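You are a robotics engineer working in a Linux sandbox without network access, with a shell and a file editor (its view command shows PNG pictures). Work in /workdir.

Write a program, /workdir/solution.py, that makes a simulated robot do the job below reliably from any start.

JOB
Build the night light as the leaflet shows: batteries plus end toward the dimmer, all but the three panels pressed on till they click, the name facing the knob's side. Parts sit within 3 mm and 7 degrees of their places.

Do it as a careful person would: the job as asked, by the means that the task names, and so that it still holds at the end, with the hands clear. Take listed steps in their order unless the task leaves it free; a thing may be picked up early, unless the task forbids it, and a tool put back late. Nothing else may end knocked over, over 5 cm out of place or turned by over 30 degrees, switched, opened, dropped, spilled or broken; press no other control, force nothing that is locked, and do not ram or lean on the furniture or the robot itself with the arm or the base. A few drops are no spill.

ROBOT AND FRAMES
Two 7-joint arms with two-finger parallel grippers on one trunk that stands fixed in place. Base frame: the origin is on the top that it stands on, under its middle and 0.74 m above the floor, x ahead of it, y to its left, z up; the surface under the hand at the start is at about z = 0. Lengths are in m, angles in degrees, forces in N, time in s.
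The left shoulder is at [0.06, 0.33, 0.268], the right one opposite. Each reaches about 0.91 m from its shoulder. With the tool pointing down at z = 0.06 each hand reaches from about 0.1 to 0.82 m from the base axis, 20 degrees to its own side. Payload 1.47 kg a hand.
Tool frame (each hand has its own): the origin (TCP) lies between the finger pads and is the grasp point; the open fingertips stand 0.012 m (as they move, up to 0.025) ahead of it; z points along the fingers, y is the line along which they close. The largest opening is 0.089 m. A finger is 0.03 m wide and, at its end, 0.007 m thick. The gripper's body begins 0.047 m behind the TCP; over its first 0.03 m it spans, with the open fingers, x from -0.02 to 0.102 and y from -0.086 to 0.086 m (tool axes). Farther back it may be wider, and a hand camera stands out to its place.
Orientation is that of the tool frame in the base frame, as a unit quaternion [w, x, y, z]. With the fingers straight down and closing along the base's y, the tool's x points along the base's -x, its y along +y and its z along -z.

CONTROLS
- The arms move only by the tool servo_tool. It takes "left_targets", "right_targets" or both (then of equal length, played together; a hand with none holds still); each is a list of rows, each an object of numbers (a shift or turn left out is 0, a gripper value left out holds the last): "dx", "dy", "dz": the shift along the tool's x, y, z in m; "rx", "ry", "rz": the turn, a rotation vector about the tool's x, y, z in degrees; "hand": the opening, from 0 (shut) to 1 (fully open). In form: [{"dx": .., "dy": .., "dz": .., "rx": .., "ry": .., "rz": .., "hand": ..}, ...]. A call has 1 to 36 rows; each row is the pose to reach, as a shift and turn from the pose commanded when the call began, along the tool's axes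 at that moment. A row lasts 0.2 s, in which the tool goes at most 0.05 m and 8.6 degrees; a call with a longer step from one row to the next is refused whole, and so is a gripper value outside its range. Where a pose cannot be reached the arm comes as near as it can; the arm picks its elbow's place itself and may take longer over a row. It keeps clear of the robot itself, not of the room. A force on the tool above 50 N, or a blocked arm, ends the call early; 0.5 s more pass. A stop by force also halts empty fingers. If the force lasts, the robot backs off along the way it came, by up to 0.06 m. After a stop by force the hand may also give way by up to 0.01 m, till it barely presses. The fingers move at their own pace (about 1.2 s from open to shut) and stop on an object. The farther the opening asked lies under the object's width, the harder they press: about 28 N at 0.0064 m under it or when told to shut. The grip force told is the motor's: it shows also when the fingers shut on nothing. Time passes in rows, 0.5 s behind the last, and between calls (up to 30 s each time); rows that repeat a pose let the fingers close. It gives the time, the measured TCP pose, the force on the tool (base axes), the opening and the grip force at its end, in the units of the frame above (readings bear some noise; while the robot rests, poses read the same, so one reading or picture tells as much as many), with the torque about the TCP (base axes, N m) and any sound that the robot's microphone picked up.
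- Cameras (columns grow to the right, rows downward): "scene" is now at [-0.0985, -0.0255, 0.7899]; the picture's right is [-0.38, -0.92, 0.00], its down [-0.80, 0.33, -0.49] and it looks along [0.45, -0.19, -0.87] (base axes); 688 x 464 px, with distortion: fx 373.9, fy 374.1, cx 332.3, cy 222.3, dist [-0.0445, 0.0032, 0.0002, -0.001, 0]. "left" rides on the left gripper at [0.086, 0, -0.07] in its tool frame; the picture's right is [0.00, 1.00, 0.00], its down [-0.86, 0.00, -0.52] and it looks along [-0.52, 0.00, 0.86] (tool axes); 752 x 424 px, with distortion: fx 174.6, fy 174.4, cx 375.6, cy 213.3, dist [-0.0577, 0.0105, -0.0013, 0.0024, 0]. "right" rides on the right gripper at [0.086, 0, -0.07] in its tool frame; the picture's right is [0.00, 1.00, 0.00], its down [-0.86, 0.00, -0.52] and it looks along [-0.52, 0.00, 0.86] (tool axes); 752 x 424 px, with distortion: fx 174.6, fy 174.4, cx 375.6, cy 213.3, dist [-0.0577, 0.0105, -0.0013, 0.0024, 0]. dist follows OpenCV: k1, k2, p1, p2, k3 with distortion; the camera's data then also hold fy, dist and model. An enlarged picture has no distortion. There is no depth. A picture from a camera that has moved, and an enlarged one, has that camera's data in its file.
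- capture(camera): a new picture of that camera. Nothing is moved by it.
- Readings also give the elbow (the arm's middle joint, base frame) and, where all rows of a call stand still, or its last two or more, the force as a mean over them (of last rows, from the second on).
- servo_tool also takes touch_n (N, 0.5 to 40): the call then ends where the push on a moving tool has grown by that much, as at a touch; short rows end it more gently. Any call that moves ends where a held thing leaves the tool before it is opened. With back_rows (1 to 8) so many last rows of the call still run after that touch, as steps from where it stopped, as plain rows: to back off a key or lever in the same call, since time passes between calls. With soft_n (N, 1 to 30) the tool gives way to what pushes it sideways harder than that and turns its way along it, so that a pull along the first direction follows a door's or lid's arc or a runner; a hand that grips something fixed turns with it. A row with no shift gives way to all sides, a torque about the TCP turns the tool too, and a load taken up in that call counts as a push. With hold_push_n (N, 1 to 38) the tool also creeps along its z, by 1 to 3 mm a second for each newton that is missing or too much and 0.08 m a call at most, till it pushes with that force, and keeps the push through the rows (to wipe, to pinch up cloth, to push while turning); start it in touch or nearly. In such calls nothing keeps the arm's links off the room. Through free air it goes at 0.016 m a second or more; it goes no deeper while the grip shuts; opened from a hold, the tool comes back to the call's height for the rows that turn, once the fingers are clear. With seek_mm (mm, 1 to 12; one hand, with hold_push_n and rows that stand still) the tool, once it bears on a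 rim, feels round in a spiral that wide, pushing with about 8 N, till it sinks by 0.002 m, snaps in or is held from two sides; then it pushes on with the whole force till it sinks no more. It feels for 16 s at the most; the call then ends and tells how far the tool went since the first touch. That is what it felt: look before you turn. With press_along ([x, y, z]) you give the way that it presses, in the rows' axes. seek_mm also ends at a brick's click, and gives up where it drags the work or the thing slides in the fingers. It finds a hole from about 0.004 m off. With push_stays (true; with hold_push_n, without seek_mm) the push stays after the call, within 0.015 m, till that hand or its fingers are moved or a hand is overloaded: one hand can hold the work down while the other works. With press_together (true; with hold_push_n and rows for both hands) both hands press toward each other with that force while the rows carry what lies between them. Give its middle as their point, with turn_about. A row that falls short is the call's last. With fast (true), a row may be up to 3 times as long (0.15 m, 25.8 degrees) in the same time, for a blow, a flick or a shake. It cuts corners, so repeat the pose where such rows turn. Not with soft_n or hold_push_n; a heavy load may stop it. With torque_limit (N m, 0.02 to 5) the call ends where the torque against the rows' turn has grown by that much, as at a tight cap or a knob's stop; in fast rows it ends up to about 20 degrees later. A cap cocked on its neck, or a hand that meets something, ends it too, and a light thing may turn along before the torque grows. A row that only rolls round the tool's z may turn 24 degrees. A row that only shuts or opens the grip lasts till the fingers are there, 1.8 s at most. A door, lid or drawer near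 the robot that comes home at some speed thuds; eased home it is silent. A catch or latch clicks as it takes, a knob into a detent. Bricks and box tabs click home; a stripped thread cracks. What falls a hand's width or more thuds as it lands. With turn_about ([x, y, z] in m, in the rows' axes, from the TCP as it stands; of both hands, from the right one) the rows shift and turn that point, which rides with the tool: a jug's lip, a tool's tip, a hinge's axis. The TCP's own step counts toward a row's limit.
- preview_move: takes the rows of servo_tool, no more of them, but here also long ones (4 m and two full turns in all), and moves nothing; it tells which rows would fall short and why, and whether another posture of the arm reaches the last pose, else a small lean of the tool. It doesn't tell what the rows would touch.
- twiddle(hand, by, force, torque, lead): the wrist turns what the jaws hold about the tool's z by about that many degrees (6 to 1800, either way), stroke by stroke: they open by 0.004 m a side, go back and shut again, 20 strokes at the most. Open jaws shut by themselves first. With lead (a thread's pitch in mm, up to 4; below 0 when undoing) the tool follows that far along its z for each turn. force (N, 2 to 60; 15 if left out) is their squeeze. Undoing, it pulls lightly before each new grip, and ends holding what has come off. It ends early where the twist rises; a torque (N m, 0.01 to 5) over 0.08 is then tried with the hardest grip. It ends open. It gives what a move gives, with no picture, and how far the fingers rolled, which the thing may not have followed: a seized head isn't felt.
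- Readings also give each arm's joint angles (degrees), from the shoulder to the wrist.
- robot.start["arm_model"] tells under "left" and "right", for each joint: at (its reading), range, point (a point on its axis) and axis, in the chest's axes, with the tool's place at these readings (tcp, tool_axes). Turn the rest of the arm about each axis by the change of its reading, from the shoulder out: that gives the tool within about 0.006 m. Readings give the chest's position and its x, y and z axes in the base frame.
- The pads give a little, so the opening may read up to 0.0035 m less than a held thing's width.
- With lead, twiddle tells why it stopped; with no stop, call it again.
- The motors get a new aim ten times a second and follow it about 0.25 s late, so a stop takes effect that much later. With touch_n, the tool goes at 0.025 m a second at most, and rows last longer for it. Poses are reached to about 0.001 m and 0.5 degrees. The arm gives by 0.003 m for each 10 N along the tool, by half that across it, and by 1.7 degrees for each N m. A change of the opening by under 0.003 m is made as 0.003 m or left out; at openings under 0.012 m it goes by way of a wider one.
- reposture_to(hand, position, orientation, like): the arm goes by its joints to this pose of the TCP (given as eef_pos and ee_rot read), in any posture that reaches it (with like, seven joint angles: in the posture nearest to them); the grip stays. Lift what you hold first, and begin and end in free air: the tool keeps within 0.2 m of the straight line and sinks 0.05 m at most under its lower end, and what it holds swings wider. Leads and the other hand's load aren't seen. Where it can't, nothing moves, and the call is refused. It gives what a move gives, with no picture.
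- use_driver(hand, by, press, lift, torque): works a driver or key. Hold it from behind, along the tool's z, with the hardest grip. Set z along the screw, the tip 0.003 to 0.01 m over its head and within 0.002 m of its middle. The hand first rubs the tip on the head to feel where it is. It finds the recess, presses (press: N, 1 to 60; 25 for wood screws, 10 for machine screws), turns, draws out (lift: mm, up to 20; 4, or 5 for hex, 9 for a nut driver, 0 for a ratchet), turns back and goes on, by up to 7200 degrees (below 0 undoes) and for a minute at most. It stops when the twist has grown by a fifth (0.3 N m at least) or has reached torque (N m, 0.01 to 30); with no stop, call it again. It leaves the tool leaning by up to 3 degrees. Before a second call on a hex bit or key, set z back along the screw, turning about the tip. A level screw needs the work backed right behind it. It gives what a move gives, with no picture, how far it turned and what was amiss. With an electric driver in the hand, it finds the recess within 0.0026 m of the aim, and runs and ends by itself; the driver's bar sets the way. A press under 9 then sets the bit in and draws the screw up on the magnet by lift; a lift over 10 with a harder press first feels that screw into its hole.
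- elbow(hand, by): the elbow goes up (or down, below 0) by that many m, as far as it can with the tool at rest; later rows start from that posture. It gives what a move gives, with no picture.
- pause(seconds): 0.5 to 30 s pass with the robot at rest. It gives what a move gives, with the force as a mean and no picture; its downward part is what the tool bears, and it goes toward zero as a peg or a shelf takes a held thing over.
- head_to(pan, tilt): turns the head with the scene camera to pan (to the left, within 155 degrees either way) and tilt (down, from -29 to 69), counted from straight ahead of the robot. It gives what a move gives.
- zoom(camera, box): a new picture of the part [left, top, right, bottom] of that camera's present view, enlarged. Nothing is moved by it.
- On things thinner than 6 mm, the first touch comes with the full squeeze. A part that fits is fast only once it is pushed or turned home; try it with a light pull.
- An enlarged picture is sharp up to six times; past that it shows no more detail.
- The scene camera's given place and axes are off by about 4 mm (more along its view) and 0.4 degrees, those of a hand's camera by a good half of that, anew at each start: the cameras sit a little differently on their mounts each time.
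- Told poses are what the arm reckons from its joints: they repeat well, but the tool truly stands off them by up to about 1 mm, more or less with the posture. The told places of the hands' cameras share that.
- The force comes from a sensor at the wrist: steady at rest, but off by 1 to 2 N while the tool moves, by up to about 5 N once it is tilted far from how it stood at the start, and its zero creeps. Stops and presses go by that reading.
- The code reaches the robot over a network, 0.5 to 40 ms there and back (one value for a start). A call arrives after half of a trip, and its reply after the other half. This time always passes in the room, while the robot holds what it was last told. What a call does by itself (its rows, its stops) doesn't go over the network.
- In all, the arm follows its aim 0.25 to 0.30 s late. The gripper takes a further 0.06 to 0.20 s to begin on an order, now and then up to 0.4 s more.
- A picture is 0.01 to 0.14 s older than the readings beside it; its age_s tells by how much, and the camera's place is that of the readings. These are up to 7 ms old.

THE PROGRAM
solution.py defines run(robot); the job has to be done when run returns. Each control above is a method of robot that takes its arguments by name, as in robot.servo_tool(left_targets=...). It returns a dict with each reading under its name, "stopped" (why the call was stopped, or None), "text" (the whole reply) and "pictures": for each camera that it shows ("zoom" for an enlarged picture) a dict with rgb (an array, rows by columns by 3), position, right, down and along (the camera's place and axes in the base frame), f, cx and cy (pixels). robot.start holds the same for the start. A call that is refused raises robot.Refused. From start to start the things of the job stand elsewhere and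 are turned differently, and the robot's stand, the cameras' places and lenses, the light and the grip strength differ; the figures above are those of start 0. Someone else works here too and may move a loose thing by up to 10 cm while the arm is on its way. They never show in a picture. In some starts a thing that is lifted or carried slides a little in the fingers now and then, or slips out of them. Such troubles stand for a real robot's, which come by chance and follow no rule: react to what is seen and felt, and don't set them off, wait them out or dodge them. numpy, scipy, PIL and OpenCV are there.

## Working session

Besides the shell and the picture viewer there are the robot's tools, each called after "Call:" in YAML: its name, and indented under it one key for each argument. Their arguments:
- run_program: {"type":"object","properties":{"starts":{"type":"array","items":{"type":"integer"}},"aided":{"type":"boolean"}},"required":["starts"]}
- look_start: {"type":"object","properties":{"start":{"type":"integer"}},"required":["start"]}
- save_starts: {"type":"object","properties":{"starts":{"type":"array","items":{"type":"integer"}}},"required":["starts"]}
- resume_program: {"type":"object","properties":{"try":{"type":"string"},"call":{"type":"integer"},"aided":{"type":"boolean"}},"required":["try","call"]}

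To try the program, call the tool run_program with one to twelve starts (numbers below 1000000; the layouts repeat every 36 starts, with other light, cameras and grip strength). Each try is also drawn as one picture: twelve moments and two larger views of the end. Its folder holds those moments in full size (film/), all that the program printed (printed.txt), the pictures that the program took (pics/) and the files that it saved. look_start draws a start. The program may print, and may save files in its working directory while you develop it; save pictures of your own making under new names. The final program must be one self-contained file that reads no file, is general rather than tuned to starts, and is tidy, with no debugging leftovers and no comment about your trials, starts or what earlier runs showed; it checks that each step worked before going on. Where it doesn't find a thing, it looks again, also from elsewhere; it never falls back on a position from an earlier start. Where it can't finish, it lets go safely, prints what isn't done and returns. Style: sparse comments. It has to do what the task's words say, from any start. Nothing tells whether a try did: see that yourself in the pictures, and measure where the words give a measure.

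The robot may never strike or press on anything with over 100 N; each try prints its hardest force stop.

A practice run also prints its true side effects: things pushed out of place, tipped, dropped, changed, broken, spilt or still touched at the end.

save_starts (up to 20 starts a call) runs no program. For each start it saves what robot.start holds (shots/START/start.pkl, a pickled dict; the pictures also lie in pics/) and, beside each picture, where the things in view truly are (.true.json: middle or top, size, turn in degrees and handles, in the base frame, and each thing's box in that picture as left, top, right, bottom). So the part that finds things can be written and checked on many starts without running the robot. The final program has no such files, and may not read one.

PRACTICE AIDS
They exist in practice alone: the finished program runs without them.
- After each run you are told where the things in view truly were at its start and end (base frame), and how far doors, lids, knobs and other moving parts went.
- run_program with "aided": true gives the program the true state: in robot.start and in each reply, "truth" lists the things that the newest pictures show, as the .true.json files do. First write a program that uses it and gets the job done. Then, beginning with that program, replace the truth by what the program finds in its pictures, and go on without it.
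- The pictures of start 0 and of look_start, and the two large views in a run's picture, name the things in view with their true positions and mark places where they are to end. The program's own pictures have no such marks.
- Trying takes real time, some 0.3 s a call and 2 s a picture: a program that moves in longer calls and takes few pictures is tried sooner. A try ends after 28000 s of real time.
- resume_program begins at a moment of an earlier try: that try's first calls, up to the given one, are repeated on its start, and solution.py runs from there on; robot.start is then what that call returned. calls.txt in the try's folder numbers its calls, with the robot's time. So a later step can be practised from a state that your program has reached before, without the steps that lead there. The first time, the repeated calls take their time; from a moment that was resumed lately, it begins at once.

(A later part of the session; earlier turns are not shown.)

```bash
cd /workdir && ls && wc -l src/*.py
```

```text
dev
exp
pics
runs
shots
solution.py
src
start0
   82 src/a_geom.py
  267 src/b_solids.py
  121 src/c_arms.py
  145 src/d_parts.py
  239 src/e_room.py
  102 src/f_body.py
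  121 src/g_search.py
   80 src/h_eyes.py
  140 src/i_plans.py
  171 src/j_finder.py
  310 src/k_job.py
 1778 total
```

```bash
cd /workdir && cat src/a_geom.py src/b_solids.py src/c_arms.py
```

```text
"""Builds the night light: batteries, light strip, cover, knob and three panels."""
import contextlib
import copy
import functools
import itertools
from collections import namedtuple

import cv2
import numpy as np
from scipy.sparse.csgraph import shortest_path
from scipy.spatial.transform import Rotation

MM = 0.001


# ---------------------------------------------------------------- frames

def unit(v):
    return v / np.maximum(np.linalg.norm(v, axis=-1, keepdims=True), 1e-12)


def dots(a, b):
    return np.sum(a * b, -1)


def ramp(x, zero, one):
    return np.clip((x - zero) / (one - zero), 0, 1)


def frame(xyz=(0, 0, 0), rotation=None):
    T = np.eye(4)
    T[:3, 3] = xyz
    if rotation is not None:
        T[:3, :3] = rotation
    return T


def turn(axis, degrees):
    vector = np.eye(3)["xyz".index(axis)] * degrees
    return Rotation.from_rotvec(vector, degrees=True).as_matrix()


def flat(x, y, z=0.0, yaw=0.0):
    return frame((x, y, z), turn("z", yaw))


def inv(T):
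    return frame(-T[:3, :3].T @ T[:3, 3], T[:3, :3].T)


def apply(T, points):
    return np.asarray(points, float) @ T[:3, :3].T + T[:3, 3]


def twist(v):
    return frame(v[:3], Rotation.from_rotvec(v[3:]).as_matrix())


def untwist(T):
    return np.r_[T[:3, 3], Rotation.from_matrix(T[:3, :3]).as_rotvec()]


def yaw_of(T):
    return float(np.degrees(np.arctan2(T[1, 0], T[0, 0])))


def wrap(degrees):
    return (degrees + 180.0) % 360.0 - 180.0


def raised(T, height):
    return frame((0, 0, height)) @ T


def gap_between(A, B):
    d = untwist(inv(A) @ B)
    return float(np.linalg.norm(d[:3])), float(np.degrees(np.linalg.norm(d[3:])))


def lean_of(T):
    """Degrees between the z axis and the vertical, up or down."""
    return float(np.degrees(np.arccos(min(abs(T[2, 2]), 1.0))))


# ---------------------------------------------------------------- shapes

COLOURS = {
    "table": (185, 185, 185), "black": (55, 55, 55), "brass": (190, 145, 45),
    "steel": (170, 170, 170), "print": (205, 205, 205), "wood": (178, 142, 96),
    "hole": (60, 48, 34), "white": (220, 220, 220), "led": (220, 180, 65),
    "cell": (45, 80, 168), "pink": (190, 110, 135), "yellow": (178, 157, 50),
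    "sky": (100, 152, 200), "skip": (0, 0, 0),
}
# Hue in degrees, how far it may stray, and the least saturation.
HUES = {"wood": (30, 11, 0.3), "led": (45, 11, 0.33), "yellow": (52, 8, 0.45), "pink": (342, 18, 0.25),
        "sky": (204, 9, 0.3), "cell": (221, 10, 0.5)}
KINDS = list(COLOURS)
KIND = {name: i for i, name in enumerate(KINDS)}
DARK_KINDS = ("black", "hole")


def contrast_table():
    """The RGB weights that best tell each kind from each other kind; zero where none do."""
    table = np.zeros((len(KINDS), len(KINDS), 3))
    for a, b in itertools.permutations(KINDS, 2):
        step = np.subtract(COLOURS[a], COLOURS[b], dtype=float)
        dark = (a in DARK_KINDS) + (b in DARK_KINDS)
        if dark == 0:
            step -= 0.9 * step.mean()
        if dark < 2 and "skip" not in (a, b) and np.linalg.norm(step) > 30:
            table[KIND[a], KIND[b]] = unit(step)
    return table


CONTRAST = contrast_table()


class Solid:
    """A convex prism, given in mm by its anticlockwise outline and its two heights."""

    def __init__(self, kind, outline, z0, z1, place=np.eye(4), pitch=2.5, edges=True):
        self.kind = KIND[kind]
        outline = np.asarray(outline, float) * MM
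        count = len(outline)
        low = apply(place, np.c_[outline, np.full(count, z0 * MM)])
        high = apply(place, np.c_[outline, np.full(count, z1 * MM)])
        up = place[:3, 2]
        sides = unit(np.cross(np.roll(low, -1, 0) - low, up))
        self.corners = np.vstack([low, high])
        self.normals = np.vstack([sides, -up, up])
        self.offsets = np.r_[np.sum(sides * low, 1), -up @ low[0], up @ high[0]]
        samples = [np.zeros((0, 12))]
        for i in range(count if edges else 0):
            j = (i + 1) % count
            for a, b, n1, n2 in ((low[i], low[j], sides[i], -up), (high[i], high[j], sides[i], up),
                                 (low[i], high[i], sides[i], sides[i - 1])):
                length = np.linalg.norm(b - a)
                if length > 0.6 * MM:
                    n = max(1, int(length / (pitch * MM) + 0.37))
                    points = a + np.outer((np.arange(n) + 0.5) / n, b - a)
                    samples.append(np.c_[points, np.tile(np.r_[unit(b - a), n1, n2], (n, 1))])
        self.samples = np.vstack(samples)

    def depth(self, eye, rays):
        slope = rays @ self.normals.T
        t = (self.offsets - self.normals @ eye) / np.where(np.abs(slope) < 1e-12, 1e-12, slope)
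        enter = np.where(slope < 0, t, -np.inf).max(1)
        leave = np.where(slope < 0, np.inf, t).min(1)
        return np.where((enter < leave) & (enter > 0), enter, np.inf)

    def moved(self, pose, edges=True):
        solid, spin = copy.copy(self), pose[:3, :3].T
        solid.corners, solid.normals = apply(pose, self.corners), self.normals @ spin
        solid.offsets = self.offsets + solid.normals @ pose[:3, 3]
        samples = self.samples[:None if edges else 0]
        solid.samples = (samples.reshape(-1, 4, 3) @ spin).reshape(-1, 12) + np.r_[pose[:3, 3], np.zeros(9)]
        return solid


def rectangle(x0, x1, y0, y1):
    return [(x0, y0), (x1, y0), (x1, y1), (x0, y1)]


def circle(x, y, radius, count=24, start=0.0, sweep=360.0):
    angles = np.radians(start + np.linspace(0, sweep, count, endpoint=sweep < 360))
    return np.c_[x + radius * np.cos(angles), y + radius * np.sin(angles)]


def block(kind, x, y, length, width, z0, z1, **options):
    outline = rectangle(x - length / 2, x + length / 2, y - width / 2, y + width / 2)
    return Solid(kind, outline, z0, z1, **options)


def post(kind, x, y, radius, z0, z1, count=24, **options):
    return Solid(kind, circle(x, y, radius, count), z0, z1, **options)


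def first_hit(eye, rays, groups):
    """Kind and depth of what each ray meets first; groups hold (solids, pose)."""
    depth = np.full(len(rays), np.inf)
    kind = np.full(len(rays), KIND["table"])
    for solids, pose in groups:
        local_eye, local_rays = apply(inv(pose), eye), rays @ pose[:3, :3]
        for solid in solids:
            d = solid.depth(local_eye, local_rays)
            nearer = d < depth
            depth[nearer], kind[nearer] = d[nearer], solid.kind
    return kind, depth


# ---------------------------------------------------------------- fitting shapes to pictures

class View:
    """An undistorted picture with its camera's pose (x right, y down, z ahead)."""

    def __init__(self, rgb, pose, focal, centre):
        self.rgb, self.pose, self.focal, self.centre = rgb, pose, focal, np.asarray(centre, float)
        self.smooth = cv2.GaussianBlur(rgb, (0, 0), 0.7)
        self.clear, self.rough = np.ones(rgb.shape[:2], np.float32), False

    @property
    def eye(self):
        return self.pose[:3, 3]

    def pixels(self, points):
        local = (np.asarray(points) - self.eye) @ self.pose[:3, :3]
        return self.centre + self.focal * local[..., :2] / np.maximum(local[..., 2:], 1e-4)

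    def rays(self, pixels):
        xy = (np.asarray(pixels, float) - self.centre) / self.focal
        return unit(np.concatenate([xy, np.ones_like(xy[..., :1])], -1) @ self.pose[:3, :3].T)

    def sample(self, pixels, image):
        u, v = np.atleast_2d(*np.moveaxis(np.clip(pixels, -9, 9999).astype(np.float32), -1, 0))
        return cv2.remap(image, u, v, cv2.INTER_LINEAR).reshape(pixels.shape[:-1] + image.shape[2:])

    def shows(self, pixels):
        return self.sample(pixels, self.clear) > 0.99

    def hide_balls(self, balls):
        height, width = self.clear.shape
        rays = self.rays(np.moveaxis(np.mgrid[2:width:4, 2:height:4], 0, -1))
        to = balls[:, :3] - self.eye
        tangent = np.sqrt(np.maximum(dots(to, to) - balls[:, 3] ** 2, 1e-6))
        free = np.all(rays @ to.T < tangent, -1).T.astype(np.float32)
        self.clear *= cv2.resize(free, (width, height), interpolation=cv2.INTER_NEAREST)

    def hide_solids(self, solids, pose):
        for solid in solids:
            pixels = np.clip(self.pixels(apply(pose, solid.corners)), -2e4, 2e4)
            cv2.fillConvexPoly(self.clear, cv2.convexHull(pixels.round().astype(np.int32)), 0)

    def colours_at(self, points):
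        pixels = self.pixels(points)
        return self.sample(pixels, self.smooth)[self.shows(pixels)]

    def likeness(self):
        """How much each pixel looks like each coloured kind, taking the brighter dull pixels for grey."""
        usable = self.smooth[::4, ::4][self.clear[::4, ::4] > 0]
        dull = usable[(usable.min(1) > 0.73 * usable.max(1)) & (usable.min(1) > 80)]
        grey = np.median(dull[dull.sum(1) >= np.median(dull.sum(1))], 0) if len(dull) > 200 else 170.0
        hue, colour, light = cv2.split(cv2.cvtColor(np.float32(self.smooth / grey), cv2.COLOR_RGB2HSV))
        maps = {"black": ramp(light, 0.6, 0.4) * ramp(colour, 0.55, 0.35)}
        for kind, (middle, half, least) in HUES.items():
            maps[kind] = ramp(np.abs(wrap(hue - middle)), half + 5, half) * ramp(colour, least - 0.1, least)
            maps[kind] *= ramp(light, 0.12, 0.22)
        return maps


def outline_in(view, solids, pose, others=()):
    """The points of the solids' outlines that this view should show as edges."""
    samples = np.vstack([s.samples for s in solids])
    owner = np.repeat(np.arange(len(solids)), [len(s.samples) for s in solids])
    sight = samples[:, :3] - apply(inv(pose), view.eye)
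    keep = np.sum(sight * samples[:, 6:9], 1) * np.sum(sight * samples[:, 9:], 1) < 0
    keep &= view.shows(view.pixels(apply(pose, samples[:, :3])))
    index = np.flatnonzero(keep)
    if not len(index):
        return None
    samples, sight = samples[index], sight[index]
    out = unit(np.cross(samples[:, 3:6], sight))
    out *= np.sign(np.sum(out * (samples[:, 6:9] + samples[:, 9:]), 1))[:, None]
    points, out = apply(pose, samples[:, :3]), out @ pose[:3, :3].T
    offsets = np.array([-0.25, 0.25, -0.6, 1.2])[:, None, None] * MM
    rays = unit(points + offsets * out - view.eye).reshape(-1, 3)
    kind, depth = (a.reshape(4, -1) for a in first_hit(view.eye, rays, [(solids, pose), *others]))
    own = np.array([s.kind for s in solids])[owner[index]]
    distance = np.linalg.norm(sight, axis=1)
    weights = CONTRAST[own, kind[1]]
    keep = (kind[0] == own) & (kind[2] == own) & (kind[1] == kind[3]) & weights.any(1)
    keep &= depth[1] > distance - 1.5 * MM
    return dict(point=samples[keep, :3], tangent=samples[keep, 3:6], out=out[keep],
                weights=weights[keep]) if keep.any() else None


def find_edges(view, outline, pose, reach):
    """Adds to an outline the planes through the eye in which its edges were found."""
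    points = apply(pose, outline["point"])
    tangent = outline["tangent"] @ pose[:3, :3].T
    at = view.pixels(points)
    along = unit(view.pixels(points + MM * tangent) - at)
    across = along[:, ::-1] * (1, -1)
    scale = np.sum((view.pixels(points + MM * outline["out"]) - at) * across, 1) / MM
    across, scale = across * np.sign(scale)[:, None], np.abs(scale)
    span = np.maximum(reach * scale, 2.0)
    stride = max(0.5, np.median(span) / 24)
    half = max(2, int(round(min(0.5 * MM * np.median(scale), 2.0) / stride)))
    count = int(min(span.max(), 2 * np.median(span)) / stride) + half + 1
    steps = np.arange(-count, count + 1) * stride
    line = at[:, None] + steps[:, None] * across[:, None]
    side = np.clip(0.5 * MM * scale, 0.5, 2.5)[:, None, None] * along[:, None]
    profile = sum(view.sample(line + k * side, view.smooth) for k in (-1, 0, 1)) / 3
    signal = np.einsum("nkc,nc->nk", profile, outline["weights"])
    kernel = np.r_[np.ones(half), 0, -np.ones(half)][None] / half
    response = cv2.filter2D(signal, -1, kernel, borderType=cv2.BORDER_REPLICATE)
    peak = (response >= np.roll(response, 1, 1)) & (response > np.roll(response, -1, 1))
    peak &= (np.abs(steps) <= span[:, None]) & (cv2.erode(np.uint8(view.shows(line)), np.ones((1, 2 * half + 1))) > 0)
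    peak[:, :half] = peak[:, -half:] = False
    merit = np.minimum(response, 40) + 0.15 * response
    merit = np.where(peak, merit * (1 - 0.5 * (steps / span[:, None]) ** 2), -1)
    rows, best = np.arange(len(at)), np.clip(merit.argmax(1), 1, len(steps) - 2)
    before, top, after = (response[rows, best + k] for k in (-1, 0, 1))
    shift = 0.5 * (before - after) / np.minimum(before - 2 * top + after, -1e-6)
    found = at + (steps[best] + np.clip(shift, -1, 1) * stride)[:, None] * across
    plane = unit(np.cross(view.rays(found), view.rays(found + along))) @ view.pose[:3, :3]
    seen = (merit[rows, best] > 0) & (top > 8)
    return dict(outline, plane=plane, seen=seen, grain=np.maximum(0.12 * MM, 0.35 / scale))


def edge_errors(edges, pose_in_camera):
    """Misses of the edges in m, and how they change with the thing's pose."""
    local = edges["plane"] @ pose_in_camera[:3, :3]
    return dots(edges["plane"], apply(pose_in_camera, edges["point"])), np.c_[local, np.cross(edges["point"], local)]


def robust_weights(edges, error, width):
    width = np.maximum(width, 4 * edges["grain"])
    return edges["seen"] * np.clip(1 - (error / width) ** 2, 0, 1) ** 2 / (3 * edges["grain"]) ** 2


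def spread(mm, degrees):
    return np.r_[np.multiply(mm, MM), np.radians(degrees)]


Fit = namedtuple("Fit", "pose score count")


def fit_pose(views, solids, guess, freedom, reaches=(5, 3, 1.5, 0.8), others=()):
    """Moves the solids from guess, as far as freedom lets them, onto the views' edges."""
    pose, stiffness = guess, np.diag(1 / freedom ** 2)
    for reach in np.multiply(reaches, MM):
        found = []
        for view in views:
            outline = outline_in(view, solids, pose, others)
            if outline:
                found.append((view, find_edges(view, outline, pose, reach)))
        if not found:
            return Fit(pose, 0.0, 0)
        for width in reach * np.array([1.5, 1.0, 0.7, 0.5, 0.5]):
            H, g = stiffness.copy(), stiffness @ untwist(inv(guess) @ pose)
            for view, edges in found:
                error, J = edge_errors(edges, inv(view.pose) @ pose)
                weighted = J.T * robust_weights(edges, error, width)
                H, g = H + weighted @ J, g + weighted @ error
            pose = pose @ twist(-np.linalg.solve(H, g))
    good = np.concatenate([edges["seen"] & (np.abs(edge_errors(edges, inv(view.pose) @ pose)[0])
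                                            < np.maximum(0.45 * MM, 2.5 * edges["grain"])) for view, edges in found])
    return Fit(pose, good.mean(), int(good.sum()))


# ---------------------------------------------------------------- the arms' kinematics and bulk

HANDS = ("left", "right")
DOWN = np.diag([-1.0, 1.0, -1.0])
JOINT_REACH = np.array([0.5, 0.5, 0.35, 0.4, 0.25, 0.25, 0.1])


def pointing_down(xyz, yaw):
    """The tool pose whose camera looks toward yaw."""
    return frame(xyz, turn("z", yaw) @ DOWN)


def tip_lead(opening):
    """How far the fingertips stand ahead of the TCP."""
    return np.sqrt(0.055 ** 2 - (opening / 2 - 0.009) ** 2) - 0.0299


def chain(first, last=None, count=1):
    return np.linspace(first, first if last is None else last, count) * MM


def hand_balls(opening):
    """Balls (x, y, z, radius) in the tool frame that cover the hand behind its fingers."""
    half, back = opening / 2 / MM, (tip_lead(opening) - tip_lead(0.018)) / MM
    balls = [chain((86, 0, -72, 22)), chain((68, 0, -92, 12), (42, 0, -125, 12), 3),
             chain((-45, 0, -105, 27)), chain((0, 0, -105, 40), (0, 0, -145, 46), 2)]
    for side in (-1, 1):
        balls += [chain((0, side * 27, -72, 28), (0, side * 24, -110, 34), 2),
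                  chain((0, side * (half + 10), back - 26, 16), (0, side * (half + 27), back - 50, 16), 2),
                  chain((0, side * (half / 2 + 42), back / 2 - 80, 16))]
    return np.vstack(balls)


def finger_balls(opening):
    half, tip = opening / 2 / MM, tip_lead(opening) / MM
    pads = [(x, 3.5, z, 4 + z / 10) for x in (-10, 0, 10) for z in (4, 14, 26)] + [(0, 8, 17, 7), (0, 8, 28, 7)]
    return np.array([(x, side * (half + y), tip - z, radius) for x, y, z, radius in pads for side in (-1, 1)]) * MM


# By link, in mm from the shoulder of the upright left arm; the right arm is its mirror image.
ARM_BALLS = [
    (0, chain((0, 0, -245, 68), (0, 0, -140, 52), 3)),
    (1, chain((0, 15, -75, 54), (0, 40, 0, 54), 2)),
    (2, chain((0, -25, 0, 50))), (2, chain((0, -80, 0, 50), (0, -65, 110, 50), 3)),
    (2, chain((0, 0, 115, 50), (0, 0, 190, 50), 2)),
    (3, chain((10, -25, 245, 56))), (3, chain((52, -30, 293, 48), (52, 20, 293, 48), 2)),
    (4, chain((52, 72, 293, 48), (-20, 55, 380, 46), 3)),
    (4, chain((-20, 0, 380, 48), (-25, 0, 480, 46), 3)),
    (5, chain((-25, 50, 525, 36))), (5, chain((-25, 75, 580, 34), (-25, 65, 636, 42), 2)),
    (6, chain((-25, -5, 636, 50))), (6, chain((-101, 0, 620, 46), (-101, 0, 700, 44), 2)),
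]
MAST_BALLS = np.vstack([chain((-15, 0, 25, 52)), chain((50, 0, 100, 30), (-70, 0, 100, 36), 4),
                        chain((-25, 0, 140, 26), (-140, 0, 720, 26), 16), chain((-130, 0, 790, 80))])


def spun(axis, angles):
    """Rotation matrices about one axis, or one axis each, by angles in radians."""
    return Rotation.from_rotvec(axis * angles[:, None]).as_matrix()


class Arm:
    def __init__(self, model, chest):
        self.range = np.radians(model["range"])
        self.points, self.axes = np.add(model["point"], chest), unit(np.array(model["axis"]))
        upright = self.links(-np.radians([model["at"]]))[0]
        self.points = np.array([apply(T, p) for T, p in zip(upright, self.points)])
        self.axes = np.array([T[:3, :3] @ a for T, a in zip(upright, self.axes)])
        tool_axes = Rotation.from_matrix(np.transpose(model["tool_axes"])).as_matrix()
        self.tool = upright[7] @ frame(np.add(model["tcp"], chest), tool_axes)
        self.shoulder = self.points[1]
        self.ball_link = np.concatenate([[link] * len(balls) for link, balls in ARM_BALLS])
        balls = np.vstack([balls for _, balls in ARM_BALLS])
        self.sense = np.sign(self.axes[0, 2])
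        self.ball_centre, self.ball_radius = self.shoulder + balls[:, :3] * (1, -self.sense, 1), balls[:, 3]

    def links(self, q):
        """For postures q (n by 7, radians): how the eight links have moved from standing upright."""
        T = np.tile(np.eye(4), (len(q), 8, 1, 1))
        for i, (point, axis) in enumerate(zip(self.points, self.axes)):
            T[:, i + 1, :3, :3] = spun(axis, q[:, i])
            T[:, i + 1, :3, 3] = point - T[:, i + 1, :3, :3] @ point
            T[:, i + 1] = T[:, i] @ T[:, i + 1]
        return T

    def tool_at(self, q):
        return self.links(np.atleast_2d(q))[:, 7] @ self.tool

    def balls(self, q):
        T = self.links(np.atleast_2d(q))[:, self.ball_link]
        return np.einsum("nkij,kj->nki", T[..., :3, :3], self.ball_centre) + T[..., :3, 3]

    def postures(self, tool, rolls=np.radians(np.arange(-172, 173, 2.0))):
        """Every posture within the joints' ranges that has the tool there and its last joint at one of rolls."""
        shoulder, elbow, wrist, flange = self.points[[1, 3, 4, 6]]
        moved = tool @ inv(self.tool)
        link6 = moved[:3, :3] @ spun(self.axes[6], -rolls)
        reach = apply(moved, flange) + link6 @ (wrist - flange) - shoulder
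        upper, fore = elbow - shoulder, wrist - elbow
        lengths = np.linalg.norm(upper), np.linalg.norm(fore)
        cosine = (dots(reach, reach) - lengths[0] ** 2 - lengths[1] ** 2) / (2 * np.prod(lengths))
        bend = np.arccos(np.clip(cosine, -1, 1)) + np.arctan2(upper[0], upper[2]) - np.arctan2(fore[0], fore[2])
        link4 = spun(self.axes[3], bend)
        bent, line = unit(upper + link4 @ fore), unit(reach)
        swung = spun(unit(np.cross(bent, line)), np.arccos(np.clip(dots(bent, line), -1, 1)))
        a, b = swung @ link4 @ self.axes[4], link6 @ self.axes[5]
        fixed = dots(a, line) * dots(b, line)
        by_cos, by_sin = dots(a, b) - fixed, dots(np.cross(line, a), b)
        ratio = -fixed / np.maximum(np.hypot(by_cos, by_sin), 1e-9)
        real, sense, found = (np.abs(cosine) < 0.995) & (np.abs(ratio) <= 1), self.sense, []
        for side, lean in itertools.product((-1, 1), repeat=2):
            U = spun(line, np.arctan2(by_sin, by_cos) + side * np.arccos(np.clip(ratio, -1, 1))) @ swung
            W = np.swapaxes(U @ link4, 1, 2) @ link6
            found.append(np.c_[sense * np.arctan2(lean * U[:, 1, 2], lean * U[:, 0, 2]),
                               lean * np.arccos(np.clip(U[:, 2, 2], -1, 1)),
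                               sense * np.arctan2(lean * U[:, 2, 1], -lean * U[:, 2, 0]), bend,
                               sense * np.arctan2(-W[:, 0, 1], W[:, 1, 1]),
                               np.arctan2(-W[:, 2, 0], W[:, 2, 2]), rolls][real])
        q = np.vstack(found)
        return q[np.all((q > self.range[:, 0] + 0.03) & (q < self.range[:, 1] - 0.03), 1)]
```

```bash
cd /workdir && cat src/d_parts.py src/e_room.py
```

```text
# ---------------------------------------------------------------- the things of the job
# Each has its origin under its middle. On the base x points to the dimmer and -y to the knob's side.

CELL_PLACES, CELL_ROW, SLOT_ROW, DIMMER = (-60.1, 1.95), -11, 13, (68, -11)
SLOTS = {"moon": (-64, 27.4), "name": (0, 51.4), "star": (64, 19.4)}
CELLS, PANELS = ("first battery", "second battery"), ("star", "name", "moon")
LYING = frame((0, 0, 7 * MM), turn("y", 90))
UPRIGHT = frame(rotation=turn("x", 90))
TABLE_SIZE = np.array([0.85, 1.4])
SHEET = frame((0, -95 * MM, 2 * MM), turn("x", 62))


def base_solids():
    solids = [block("black", 0, 0, 196, 58, 2.1, 6.45, pitch=3), block("black", 0, 0, 186, 48, 6, 12.65, edges=False)]
    for x in (-60, 60):
        solids += [post("skip", x, SLOT_ROW, 2.3, 12, 22.5, 12, edges=False)]
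    for x in CELL_PLACES:
        for kind, dx in (("steel", -27.72), ("brass", 27.72)):
            solids += [block(kind, x + dx, CELL_ROW, 1.6, 9.6, 26.1, 26.4, pitch=1.5),
                       block("skip", x + dx, CELL_ROW, 1.7, 9.7, 12, 26.1, edges=False)]
        for dx, length, width in ((-9.53, 3, 0.9), (9.53, 3.3, 0.9), (9.53, 0.9, 3.3)):
            solids += [block("print", x + dx, CELL_ROW, length, width, 12.65, 12.7, pitch=1)]
        solids += [block("black", x + dx, CELL_ROW + dy, 6, 3, 12, 25, edges=False)
                   for dx in (-17.5, 17.5) for dy in (-8.9, 8.9)]
    return solids + [post("black", *DIMMER, 7.9, 12, 24.25, edges=False), post("steel", *DIMMER, 8.08, 24.25, 24.55),
                     post("skip", *DIMMER, 4.6, 24.55, 43.5, 12, edges=False),
                     post("skip", *DIMMER, 3.1, 43.5, 52, 12, edges=False)]


def cell_solids():
    return [post("cell", 0, 0, 7, -24.4, 10.25, 32, place=LYING), post("white", 0, 0, 7, 10.25, 24.4, 32, place=LYING),
            post("skip", 0, 0, 2.5, 24.4, 25.7, 8, place=LYING, edges=False)]


def strip_solids():
    return [block("white", 0, 0, 156, 14, 0, 13.2)] + [
        block("led", 14 * i, 0, 4.35, 4.35, 13.2, 13.6, pitch=1.5) for i in range(-5, 6)]


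def cover_solids():
    return [block("wood", 0, 0, 196, 58, 0, 36, pitch=3), post("hole", *DIMMER, 5.6, 36, 36.02)] + [
        block("hole", x, SLOT_ROW, length, 5, 36, 36.02, pitch=1.5) for x, length in SLOTS.values()]


def knob_solids():
    return [post("black", 0, 0, 10.7, 0, 8, 36, pitch=1.5), post("steel", 0, 0, 10.5, 8, 17, 36)]


def panel_solids(kind, slot, outlines):
    tab = rectangle(0.7 - slot / 2, slot / 2 - 0.7, 0, 12)
    return [Solid(kind, outline, -2, 2, UPRIGHT) for outline in [tab, *outlines]]


def star_outlines():
    inner, outer = circle(0, 56, 11.85, 5, 54), circle(0, 56, 24.7, 5, 90)
    return [[(-13, 12), (13, 12), (7, 39), (-7, 39)], [(-7, 39), (7, 39), (7, 50), (-7, 50)], inner] + [
        [inner[i], outer[i], inner[(i + 1) % 5]] for i in range(5)]


SOLIDS = {
    "base": base_solids(), **dict.fromkeys(CELLS, cell_solids()), "strip": strip_solids(),
    "cover": cover_solids(), "knob": knob_solids(),
    "star": panel_solids("pink", SLOTS["star"][1], star_outlines()),
    "name": panel_solids("sky", SLOTS["name"][1], [[(-35.7, 12), (35.7, 12), *circle(0, 74.2, 35.7, 19, 0, 180)]]),
    "moon": panel_solids("yellow", SLOTS["moon"][1], [[(-17, 12), (17, 12), (8.5, 38), (-8.5, 38)], circle(0, 59.1, 22.85, 32)]),
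    "stand": [block("wood", 0, 0, 260, 50, 0, 16.5, pitch=4)],
    "board": [block("wood", 0, 0, 90, 100, 0, 6, pitch=4)],
    "leaflet": [block("skip", 0, 148.5, 420, 297, -2, 0, place=SHEET, edges=False)], "table": [],
}


def finger_solids(opening):
    """The pad, core and outer step of both fingers in the tool frame; the links behind them are skipped."""
    half, tip = opening / 2 / MM, tip_lead(opening) / MM
    pieces = (("black", -14.5, 13.26, 0, 2.3, -35.6, -0.9), ("black", -13.5, 15.7, 2.2, 7.02, -37, -1.9),
              ("black", -8, 7.63, 6, 13.98, -37, -10.9), ("skip", -19, 19, 4, 45, -70, -35),
              ("skip", -19, 19, -4, 5, -70, -34))
    return [Solid(kind, rectangle(x0, x1, *sorted((side * (half + y0), side * (half + y1)))), tip + z0, tip + z1,
                  pitch=1.5, edges=kind != "skip") for side in (-1, 1) for kind, x0, x1, y0, y1, z0, z1 in pieces]


def hand_solids(opening):
    """Generous shapes of what a hand's camera sees of the hand."""
    half, tip = opening / 2 / MM, tip_lead(opening) / MM
    pieces = ((-16, 16.5, -0.3, 8, tip - 39, tip), (-9, 9, 0, 15, tip - 39, tip - 9.5),
              (-20, 20, 2, 23, tip - 50, tip - 29), (-20, 20, -half / 2 + 2, 52, -70, tip - 47))
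    return [block("skip", 0, 0, 46, 130, -80, -43, edges=False)] + [
        Solid("skip", rectangle(x0, x1, *sorted((side * (half + y0), side * (half + y1)))), z0, z1, edges=False)
        for side in (-1, 1) for x0, x1, y0, y1, z0, z1 in pieces]


def box(length, width, z0, z1, x=0, y=0, place=np.eye(4)):
    """A box given in mm, as the pose of its middle and its half sizes."""
    return place @ frame(np.array([x, y, (z0 + z1) / 2]) * MM), np.array([length, width, z1 - z0]) / 2 * MM


# The table's boxes are the two walls of its corner and the room kept for what stands in its far corners.
BULK = {
    "base": [box(196, 58, 0, 27), box(9, 9, 0, 52, *DIMMER)], **dict.fromkeys(CELLS, [box(51, 14, 0, 14)]),
    "strip": [box(156, 14, 0, 14)], "cover": [box(196, 58, 0, 36)], "knob": [box(21, 21, 0, 17)],
    "star": [box(48, 4, 0, 81)], "name": [box(72, 4, 0, 110)], "moon": [box(46, 4, 0, 82)],
    "stand": [box(260, 50, 0, 17)], "board": [box(90, 100, 0, 6)],
    "leaflet": [box(420, 297, -40, 0, y=148.5, place=SHEET), box(420, 60, 0, 265, y=70)],
    "table": [box(1000, 4000, -740, 2500, x=925), box(4000, 1000, -740, 2500, y=1270),
              box(230, 260, 0, 130, 310, 570), box(230, 260, 0, 170, 310, -570)],
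}


def seat(x, y, z):
    return frame(np.array([x, y, z]) * MM)


SEATS = {
    "base": seat(0, 0, 0),
    **{name: seat(x, CELL_ROW, 17) for name, x in zip(CELLS, CELL_PLACES)},
    "strip": seat(0, SLOT_ROW, 17.2), "cover": seat(0, 0, 8), "knob": seat(*DIMMER, 45),
    **{name: seat(SLOTS[name][0], SLOT_ROW, 32) for name in PANELS},
}


def tipped(degrees, height):
    return frame((0, 0, height * MM), turn("x", degrees))


# How each thing stands when it is laid out, and roughly how it may come to lie when it falls.
STANDING = {**dict.fromkeys(SOLIDS, [tipped(0, 0)]), **dict.fromkeys(CELLS, [tipped(0, 6), tipped(0, 0)]),
            **dict.fromkeys(PANELS, [tipped(0, 5)])}
FALLEN = {
    **dict.fromkeys([*CELLS, "strip", "cover"], [tipped(0, 10), tipped(0, 22)]),
    **dict.fromkeys(PANELS, [tipped(*lie) for lie in ((-90, 2), (-90, 19), (-90, 46), (-75, 2), (-105, 20), (-50, 2), (-125, 46))]),
    "knob": [tipped(90, 11), tipped(180, 17), tipped(0, 16), tipped(0, 44)],
}


def stands(name, pose):
    return pose[2, 2] > 0.9999 and any(abs(pose[2, 3] - rest[2, 3]) < 0.5 * MM for rest in STANDING[name])


def holder_of(name, pose):
    """The board or stand that the part is in, if any."""
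    if not stands(name, pose) or pose[2, 3] < MM:
        return None
    return "board" if name in CELLS else "stand"


# ---------------------------------------------------------------- planning free ways

LEAST_ROOM, ENOUGH_ROOM, TRAVEL_HEIGHT = 0.004, 0.02, 0.13
# The robot itself refuses to come closer than this to its other arm and to the same arm.
ARMS_APART, LINKS_APART = 0.018, 0.01
Column = namedtuple("Column", "merit hand posture balls")


def other(hand):
    return HANDS[1 - HANDS.index(hand)]


def balls_round(name):
    """Balls that cover a part, in its own frame."""
    pose, half = BULK[name][0]
    cell = max(2 * half.min(), 0.012)
    counts = np.ceil(2 * half / cell - 0.1).astype(int)
    grid = itertools.product(*[((np.arange(n) + 0.5) / n * 2 - 1) * h for n, h in zip(counts, half)])
    centres = apply(pose, list(grid))
    return np.c_[centres, np.full(len(centres), 0.85 * np.linalg.norm(half / counts))]


def ball_gaps(centres, radii, other_centres, other_radii):
    """For each posture, the least gap between two sets of balls."""
    squares = dots(centres, centres)[..., None] + dots(other_centres, other_centres)[..., None, :]
    squares = squares - 2 * centres @ np.swapaxes(other_centres, -1, -2)
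    return (np.sqrt(np.maximum(squares, 0)) - radii[:, None] - other_radii).min((1, 2))


def box_gaps(centres, radii, boxes):
    gaps = np.full(len(centres), 1.0)
    for pose, half in boxes:
        out = np.abs(apply(inv(pose), centres)) - half
        distance = np.linalg.norm(np.maximum(out, 0), axis=-1) + np.minimum(out.max(-1), 0)
        gaps = np.minimum(gaps, (distance - radii).min(1))
    return gaps


def awkwardness(q):
    degrees = np.degrees(np.abs(q))
    return (degrees[:, 2] + 2 * degrees[:, 4] + 12 * np.maximum(degrees[:, 6] - 156, 0)
            + 12 * np.maximum(degrees[:, 3] - 170, 0) + 1000 * (q[:, 5] < 0)) / 100


class Room:
    """What stands where, as far as it is known, and how clear of it an arm can move."""

    def __init__(self, arms):
        self.arms = arms
        self.poses, self.posture, self.opening, self.built = {}, {}, {}, ["base"]
        self.load = dict.fromkeys(HANDS)
        self.barred = {hand: [] for hand in HANDS}
        self.random = np.random.default_rng(0)

    @property
    def anchor(self):
        """The part by which the night light is seen."""
        return "cover" if "cover" in self.built else "base"

    def seat(self, name):
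        return self.poses["base"] @ SEATS[name]

    def riders(self, name):
        """What moves along with a thing: the rest of the night light, or a holder and all in it."""
        if name == self.anchor:
            return [rider for rider in self.built if rider != name]
        holder = name in self.poses and holder_of(name, self.poses[name])
        return [rider for rider, pose in self.poses.items() if holder and rider != name and holder in (rider, holder_of(rider, pose))]

    def note(self, name, pose):
        if name == self.anchor:
            self.poses.update({rider: pose @ inv(SEATS[name]) @ SEATS[rider] for rider in self.riders(name)})
        elif self.riders(name) and holder_of(name, pose) and gap_between(pose, self.poses[name])[1] < 30:
            move = pose @ inv(self.poses[name])
            self.poses.update({rider: move @ self.poses[rider] for rider in self.riders(name)})
        self.poses[name] = pose

    @contextlib.contextmanager
    def without(self, name):
        known = self.poses
        self.poses = {rest: pose for rest, pose in known.items() if rest != name}
        yield
        self.poses = known

    def boxes(self, ignore=()):
        return [(pose @ place, half) for name, pose in self.poses.items() for place, half in BULK[name][name in ignore:]]

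    def hand_bulk(self, opening, load):
        balls = [hand_balls(opening), finger_balls(opening)]
        if load:
            part = balls_round(load[0])
            balls.append(np.c_[apply(load[1], part[:, :3]), part[:, 3]])
        return np.vstack(balls)

    def bulk(self, hand, q, opening, load):
        """The centres for each posture, the radii and the link of all balls of an arm; 8 is the fingers and load."""
        arm, balls = self.arms[hand], self.hand_bulk(opening, load)
        tool = arm.tool_at(q)
        carried = balls[:, :3] @ np.swapaxes(tool[:, :3, :3], 1, 2) + tool[:, None, :3, 3]
        link = np.where(np.arange(len(balls)) < len(hand_balls(opening)), 7, 8)
        return (np.concatenate([arm.balls(q), carried], 1), np.r_[arm.ball_radius, balls[:, 3]],
                np.r_[arm.ball_link, link])

    def swept(self, hand, q, opening, load):
        centres, radii, _ = self.bulk(hand, q, opening, load)
        return np.c_[np.vstack(centres), np.tile(radii, len(centres))]

    def standing(self, hand, load=True):
        return self.swept(hand, self.posture[hand], self.opening[hand], load and self.load[hand])

    def clearance(self, hand, q, opening, load=None, touching=None, alone=False, floor=0.0):
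        """The least gap for each posture. With touching, the fingers may meet the table and those things."""
        centres, radii, link = self.bulk(hand, q, opening, load)
        robot = np.vstack([MAST_BALLS, self.standing(other(hand))[:3 if alone else None] + (0, 0, 0, ARMS_APART)])
        body, tips = (link > 1) & (link < 8), link == 8
        gaps = [ball_gaps(centres[:, link > 0], radii[link > 0], robot[:, :3], robot[:, 3]),
                box_gaps(centres[:, body], radii[body], self.boxes()),
                box_gaps(centres[:, tips], radii[tips], self.boxes(touching or ())) + (0.008 if touching else 0),
                (centres[..., 2] - radii)[:, body if touching else link > 1].min(1) - floor]
        for far, near in ((link >= 5, link <= 2), (link >= 7, link <= 4), (link == 4, link <= 1)):
            gaps.append(ball_gaps(centres[:, far], radii[far], centres[:, near], radii[near]) - LINKS_APART)
        return np.min(gaps, 0)

    def apart(self, hand, a, b):
        """The farthest that any part of the arm lies from its like in another posture."""
        centres = self.bulk(hand, np.array([a, b]), self.opening[hand], None)[0]
        return np.linalg.norm(centres[0] - centres[1], axis=1).max()

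    def is_barred(self, hand, q):
        return any(np.abs(q - barred).max() < 0.2 for barred in self.barred[hand])

    def easy_postures(self, hand, tool):
        q = self.arms[hand].postures(tool)
        cost = awkwardness(q)
        order = np.argsort(cost)
        order = order[cost[order] < 2.2]
        return q[np.r_[order[:2], order[2::3]][:9]]

    def posture_near(self, hand, tool, q):
        found = self.arms[hand].postures(tool, q[6] + np.radians(np.arange(-12, 12.1, 1)))
        steps = np.abs(found - q) @ (0.3, 1, 0.3, 1, 1, 1, 2)
        return found[steps.argmin()] if len(found) and np.abs(found - q)[steps.argmin()].max() < 1.0 else None

    def rest_postures(self, hand):
        """Postures with the hand high over its own shoulder."""
        inward = -90 * np.sign(self.arms[hand].shoulder[1]) * self.arms[hand].sense
        return np.radians([(inward + swing, lean, 0, 45 - lean / 2, 0, 135 - lean / 2, 0)
                           for swing in (0, 35, -35, 70, -70) for lean in (-20, -44, -8, 10)])

    def rest_for(self, hand, balls):
        """The rest posture that leaves those balls the most room, and that room."""
        q = self.rest_postures(hand)
        centres, radii, _ = self.bulk(hand, q, self.opening[hand], self.load[hand])
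        gaps = np.minimum(ball_gaps(centres, radii, balls[:, :3], balls[:, 3] + ARMS_APART),
                          self.clearance(hand, q, self.opening[hand], self.load[hand], alone=True))
        gaps -= [0.02 * self.is_barred(hand, posture) for posture in q]
        best = np.argmax(np.minimum(gaps, 0.04) - 0.002 * np.abs(q - self.posture[hand]) @ JOINT_REACH)
        return q[best], gaps[best]

    def column(self, hand, tool, height, opening, load=None, touching=None):
        """The best way to come straight down to tool from that much higher, or None."""
        q = self.easy_postures(hand, tool)
        if not len(q):
            return None
        gaps = self.clearance(hand, q, opening, None, touching, alone=True)
        merits = np.minimum(gaps, ENOUGH_ROOM) - 0.004 * awkwardness(q) - 0.0005 * np.abs(q - self.posture[hand]) @ JOINT_REACH
        for i in np.argsort(-merits)[:3]:
            line = [q[i]]
            for share in (0.5, 1.0) if height else ():
                line.append(None if line[-1] is None else self.posture_near(hand, raised(tool, share * height), line[-1]))
            if gaps[i] < LEAST_ROOM or line[-1] is None or self.is_barred(hand, line[-1]):
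                continue
            line = np.array(line)
            balls = self.swept(hand, line, opening, load)
            gap = min(self.rest_for(other(hand), balls)[1], *self.clearance(hand, line[-1], opening, load, alone=True),
                      *self.clearance(hand, line, opening, None, touching, alone=True))
            if gap >= LEAST_ROOM:
                return Column(merits[i] - max(min(gaps[i], ENOUGH_ROOM) - gap, 0), hand, line[-1], balls)
        return None

    def straight(self, hand, *tools):
        """The least gap on straight lines from where the tool is through tools."""
        line, here = [self.posture[hand]], self.arms[hand].tool_at(self.posture[hand])[0]
        for start, end in zip((here, *tools), tools):
            for share in (1 / 3, 2 / 3, 1):
                line.append(self.posture_near(hand, start @ twist(share * untwist(inv(start) @ end)), line[-1]))
                if line[-1] is None:
                    return -1.0
        return self.clearance(hand, np.array(line[1:]), self.opening[hand], self.load[hand]).min()

    def gaps_aloft(self, hand, q):
        return self.clearance(hand, q, self.opening[hand], self.load[hand], floor=TRAVEL_HEIGHT - 0.045)

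    def way(self, hand, goal):
        """Postures to pass on the way to goal, or None."""
        start, gaps = self.posture[hand], functools.partial(self.gaps_aloft, hand)
        ends = gaps(np.array([start, goal]))
        for margin in (0.03, 0.015, 0.005) if ends[1] > 0 else ():
            def free(a, b):
                q = np.linspace(a, b, int(np.abs(b - a) @ JOINT_REACH / 0.025) + 2)
                slack = [gap - 0.002 + 0.12 * np.abs(q - end) @ JOINT_REACH for end, gap in zip((start, goal), ends)]
                return np.all(gaps(q) >= np.minimum(margin, np.minimum(*slack)))

            found = [goal] if free(start, goal) else self.search(hand, start, goal, free, margin)
            if found:
                return found
        return None

    def search(self, hand, start, goal, free, margin):
        """The shortest free way through a net of raised and random postures, checked as it is needed."""
        nodes = [start, goal]
        for q, height in itertools.product((start, goal), (0.05, 0.12, 0.22)):
            lifted = self.posture_near(hand, raised(self.arms[hand].tool_at(q)[0], height), q)
            nodes += [] if lifted is None else [lifted]
        low, high = np.minimum(start, goal) - 0.5, np.maximum(start, goal) + 0.5
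        q = self.random.uniform(low, high, (160, 7))
        q[:, 1], q[:, 3] = self.random.uniform((-0.9, 0.8), (0.8, 2.8), (160, 2)).T
        q[:, 2], q[:, 4], q[:, 5], q[:, 6] = 0, 0, np.pi - q[:, 1] - q[:, 3], np.clip(q[:, 6], -2.8, 2.8)
        q = q[(q[:, 5] > 0.1) & (q[:, 5] < 2.8) & (np.abs(q[:, 0]) < 2.9)]
        q = q[self.gaps_aloft(hand, q) > margin + 0.01]
        nodes = np.vstack([nodes, q[:50]])
        lengths, checked = np.abs(nodes[:, None] - nodes) @ JOINT_REACH + 0.1, set()
        for _ in range(120):
            before = shortest_path(lengths, indices=0, return_predecessors=True)[1]
            if before[1] < 0:
                break
            route = [1]
            while route[0]:
                route.insert(0, before[route[0]])
            for a, b in zip(route, route[1:]):
                if (a, b) not in checked and not free(nodes[a], nodes[b]):
                    lengths[a, b] = lengths[b, a] = 0
                    break
                checked.add((a, b))
            else:
                return list(nodes[route[1:]])
        return None
```

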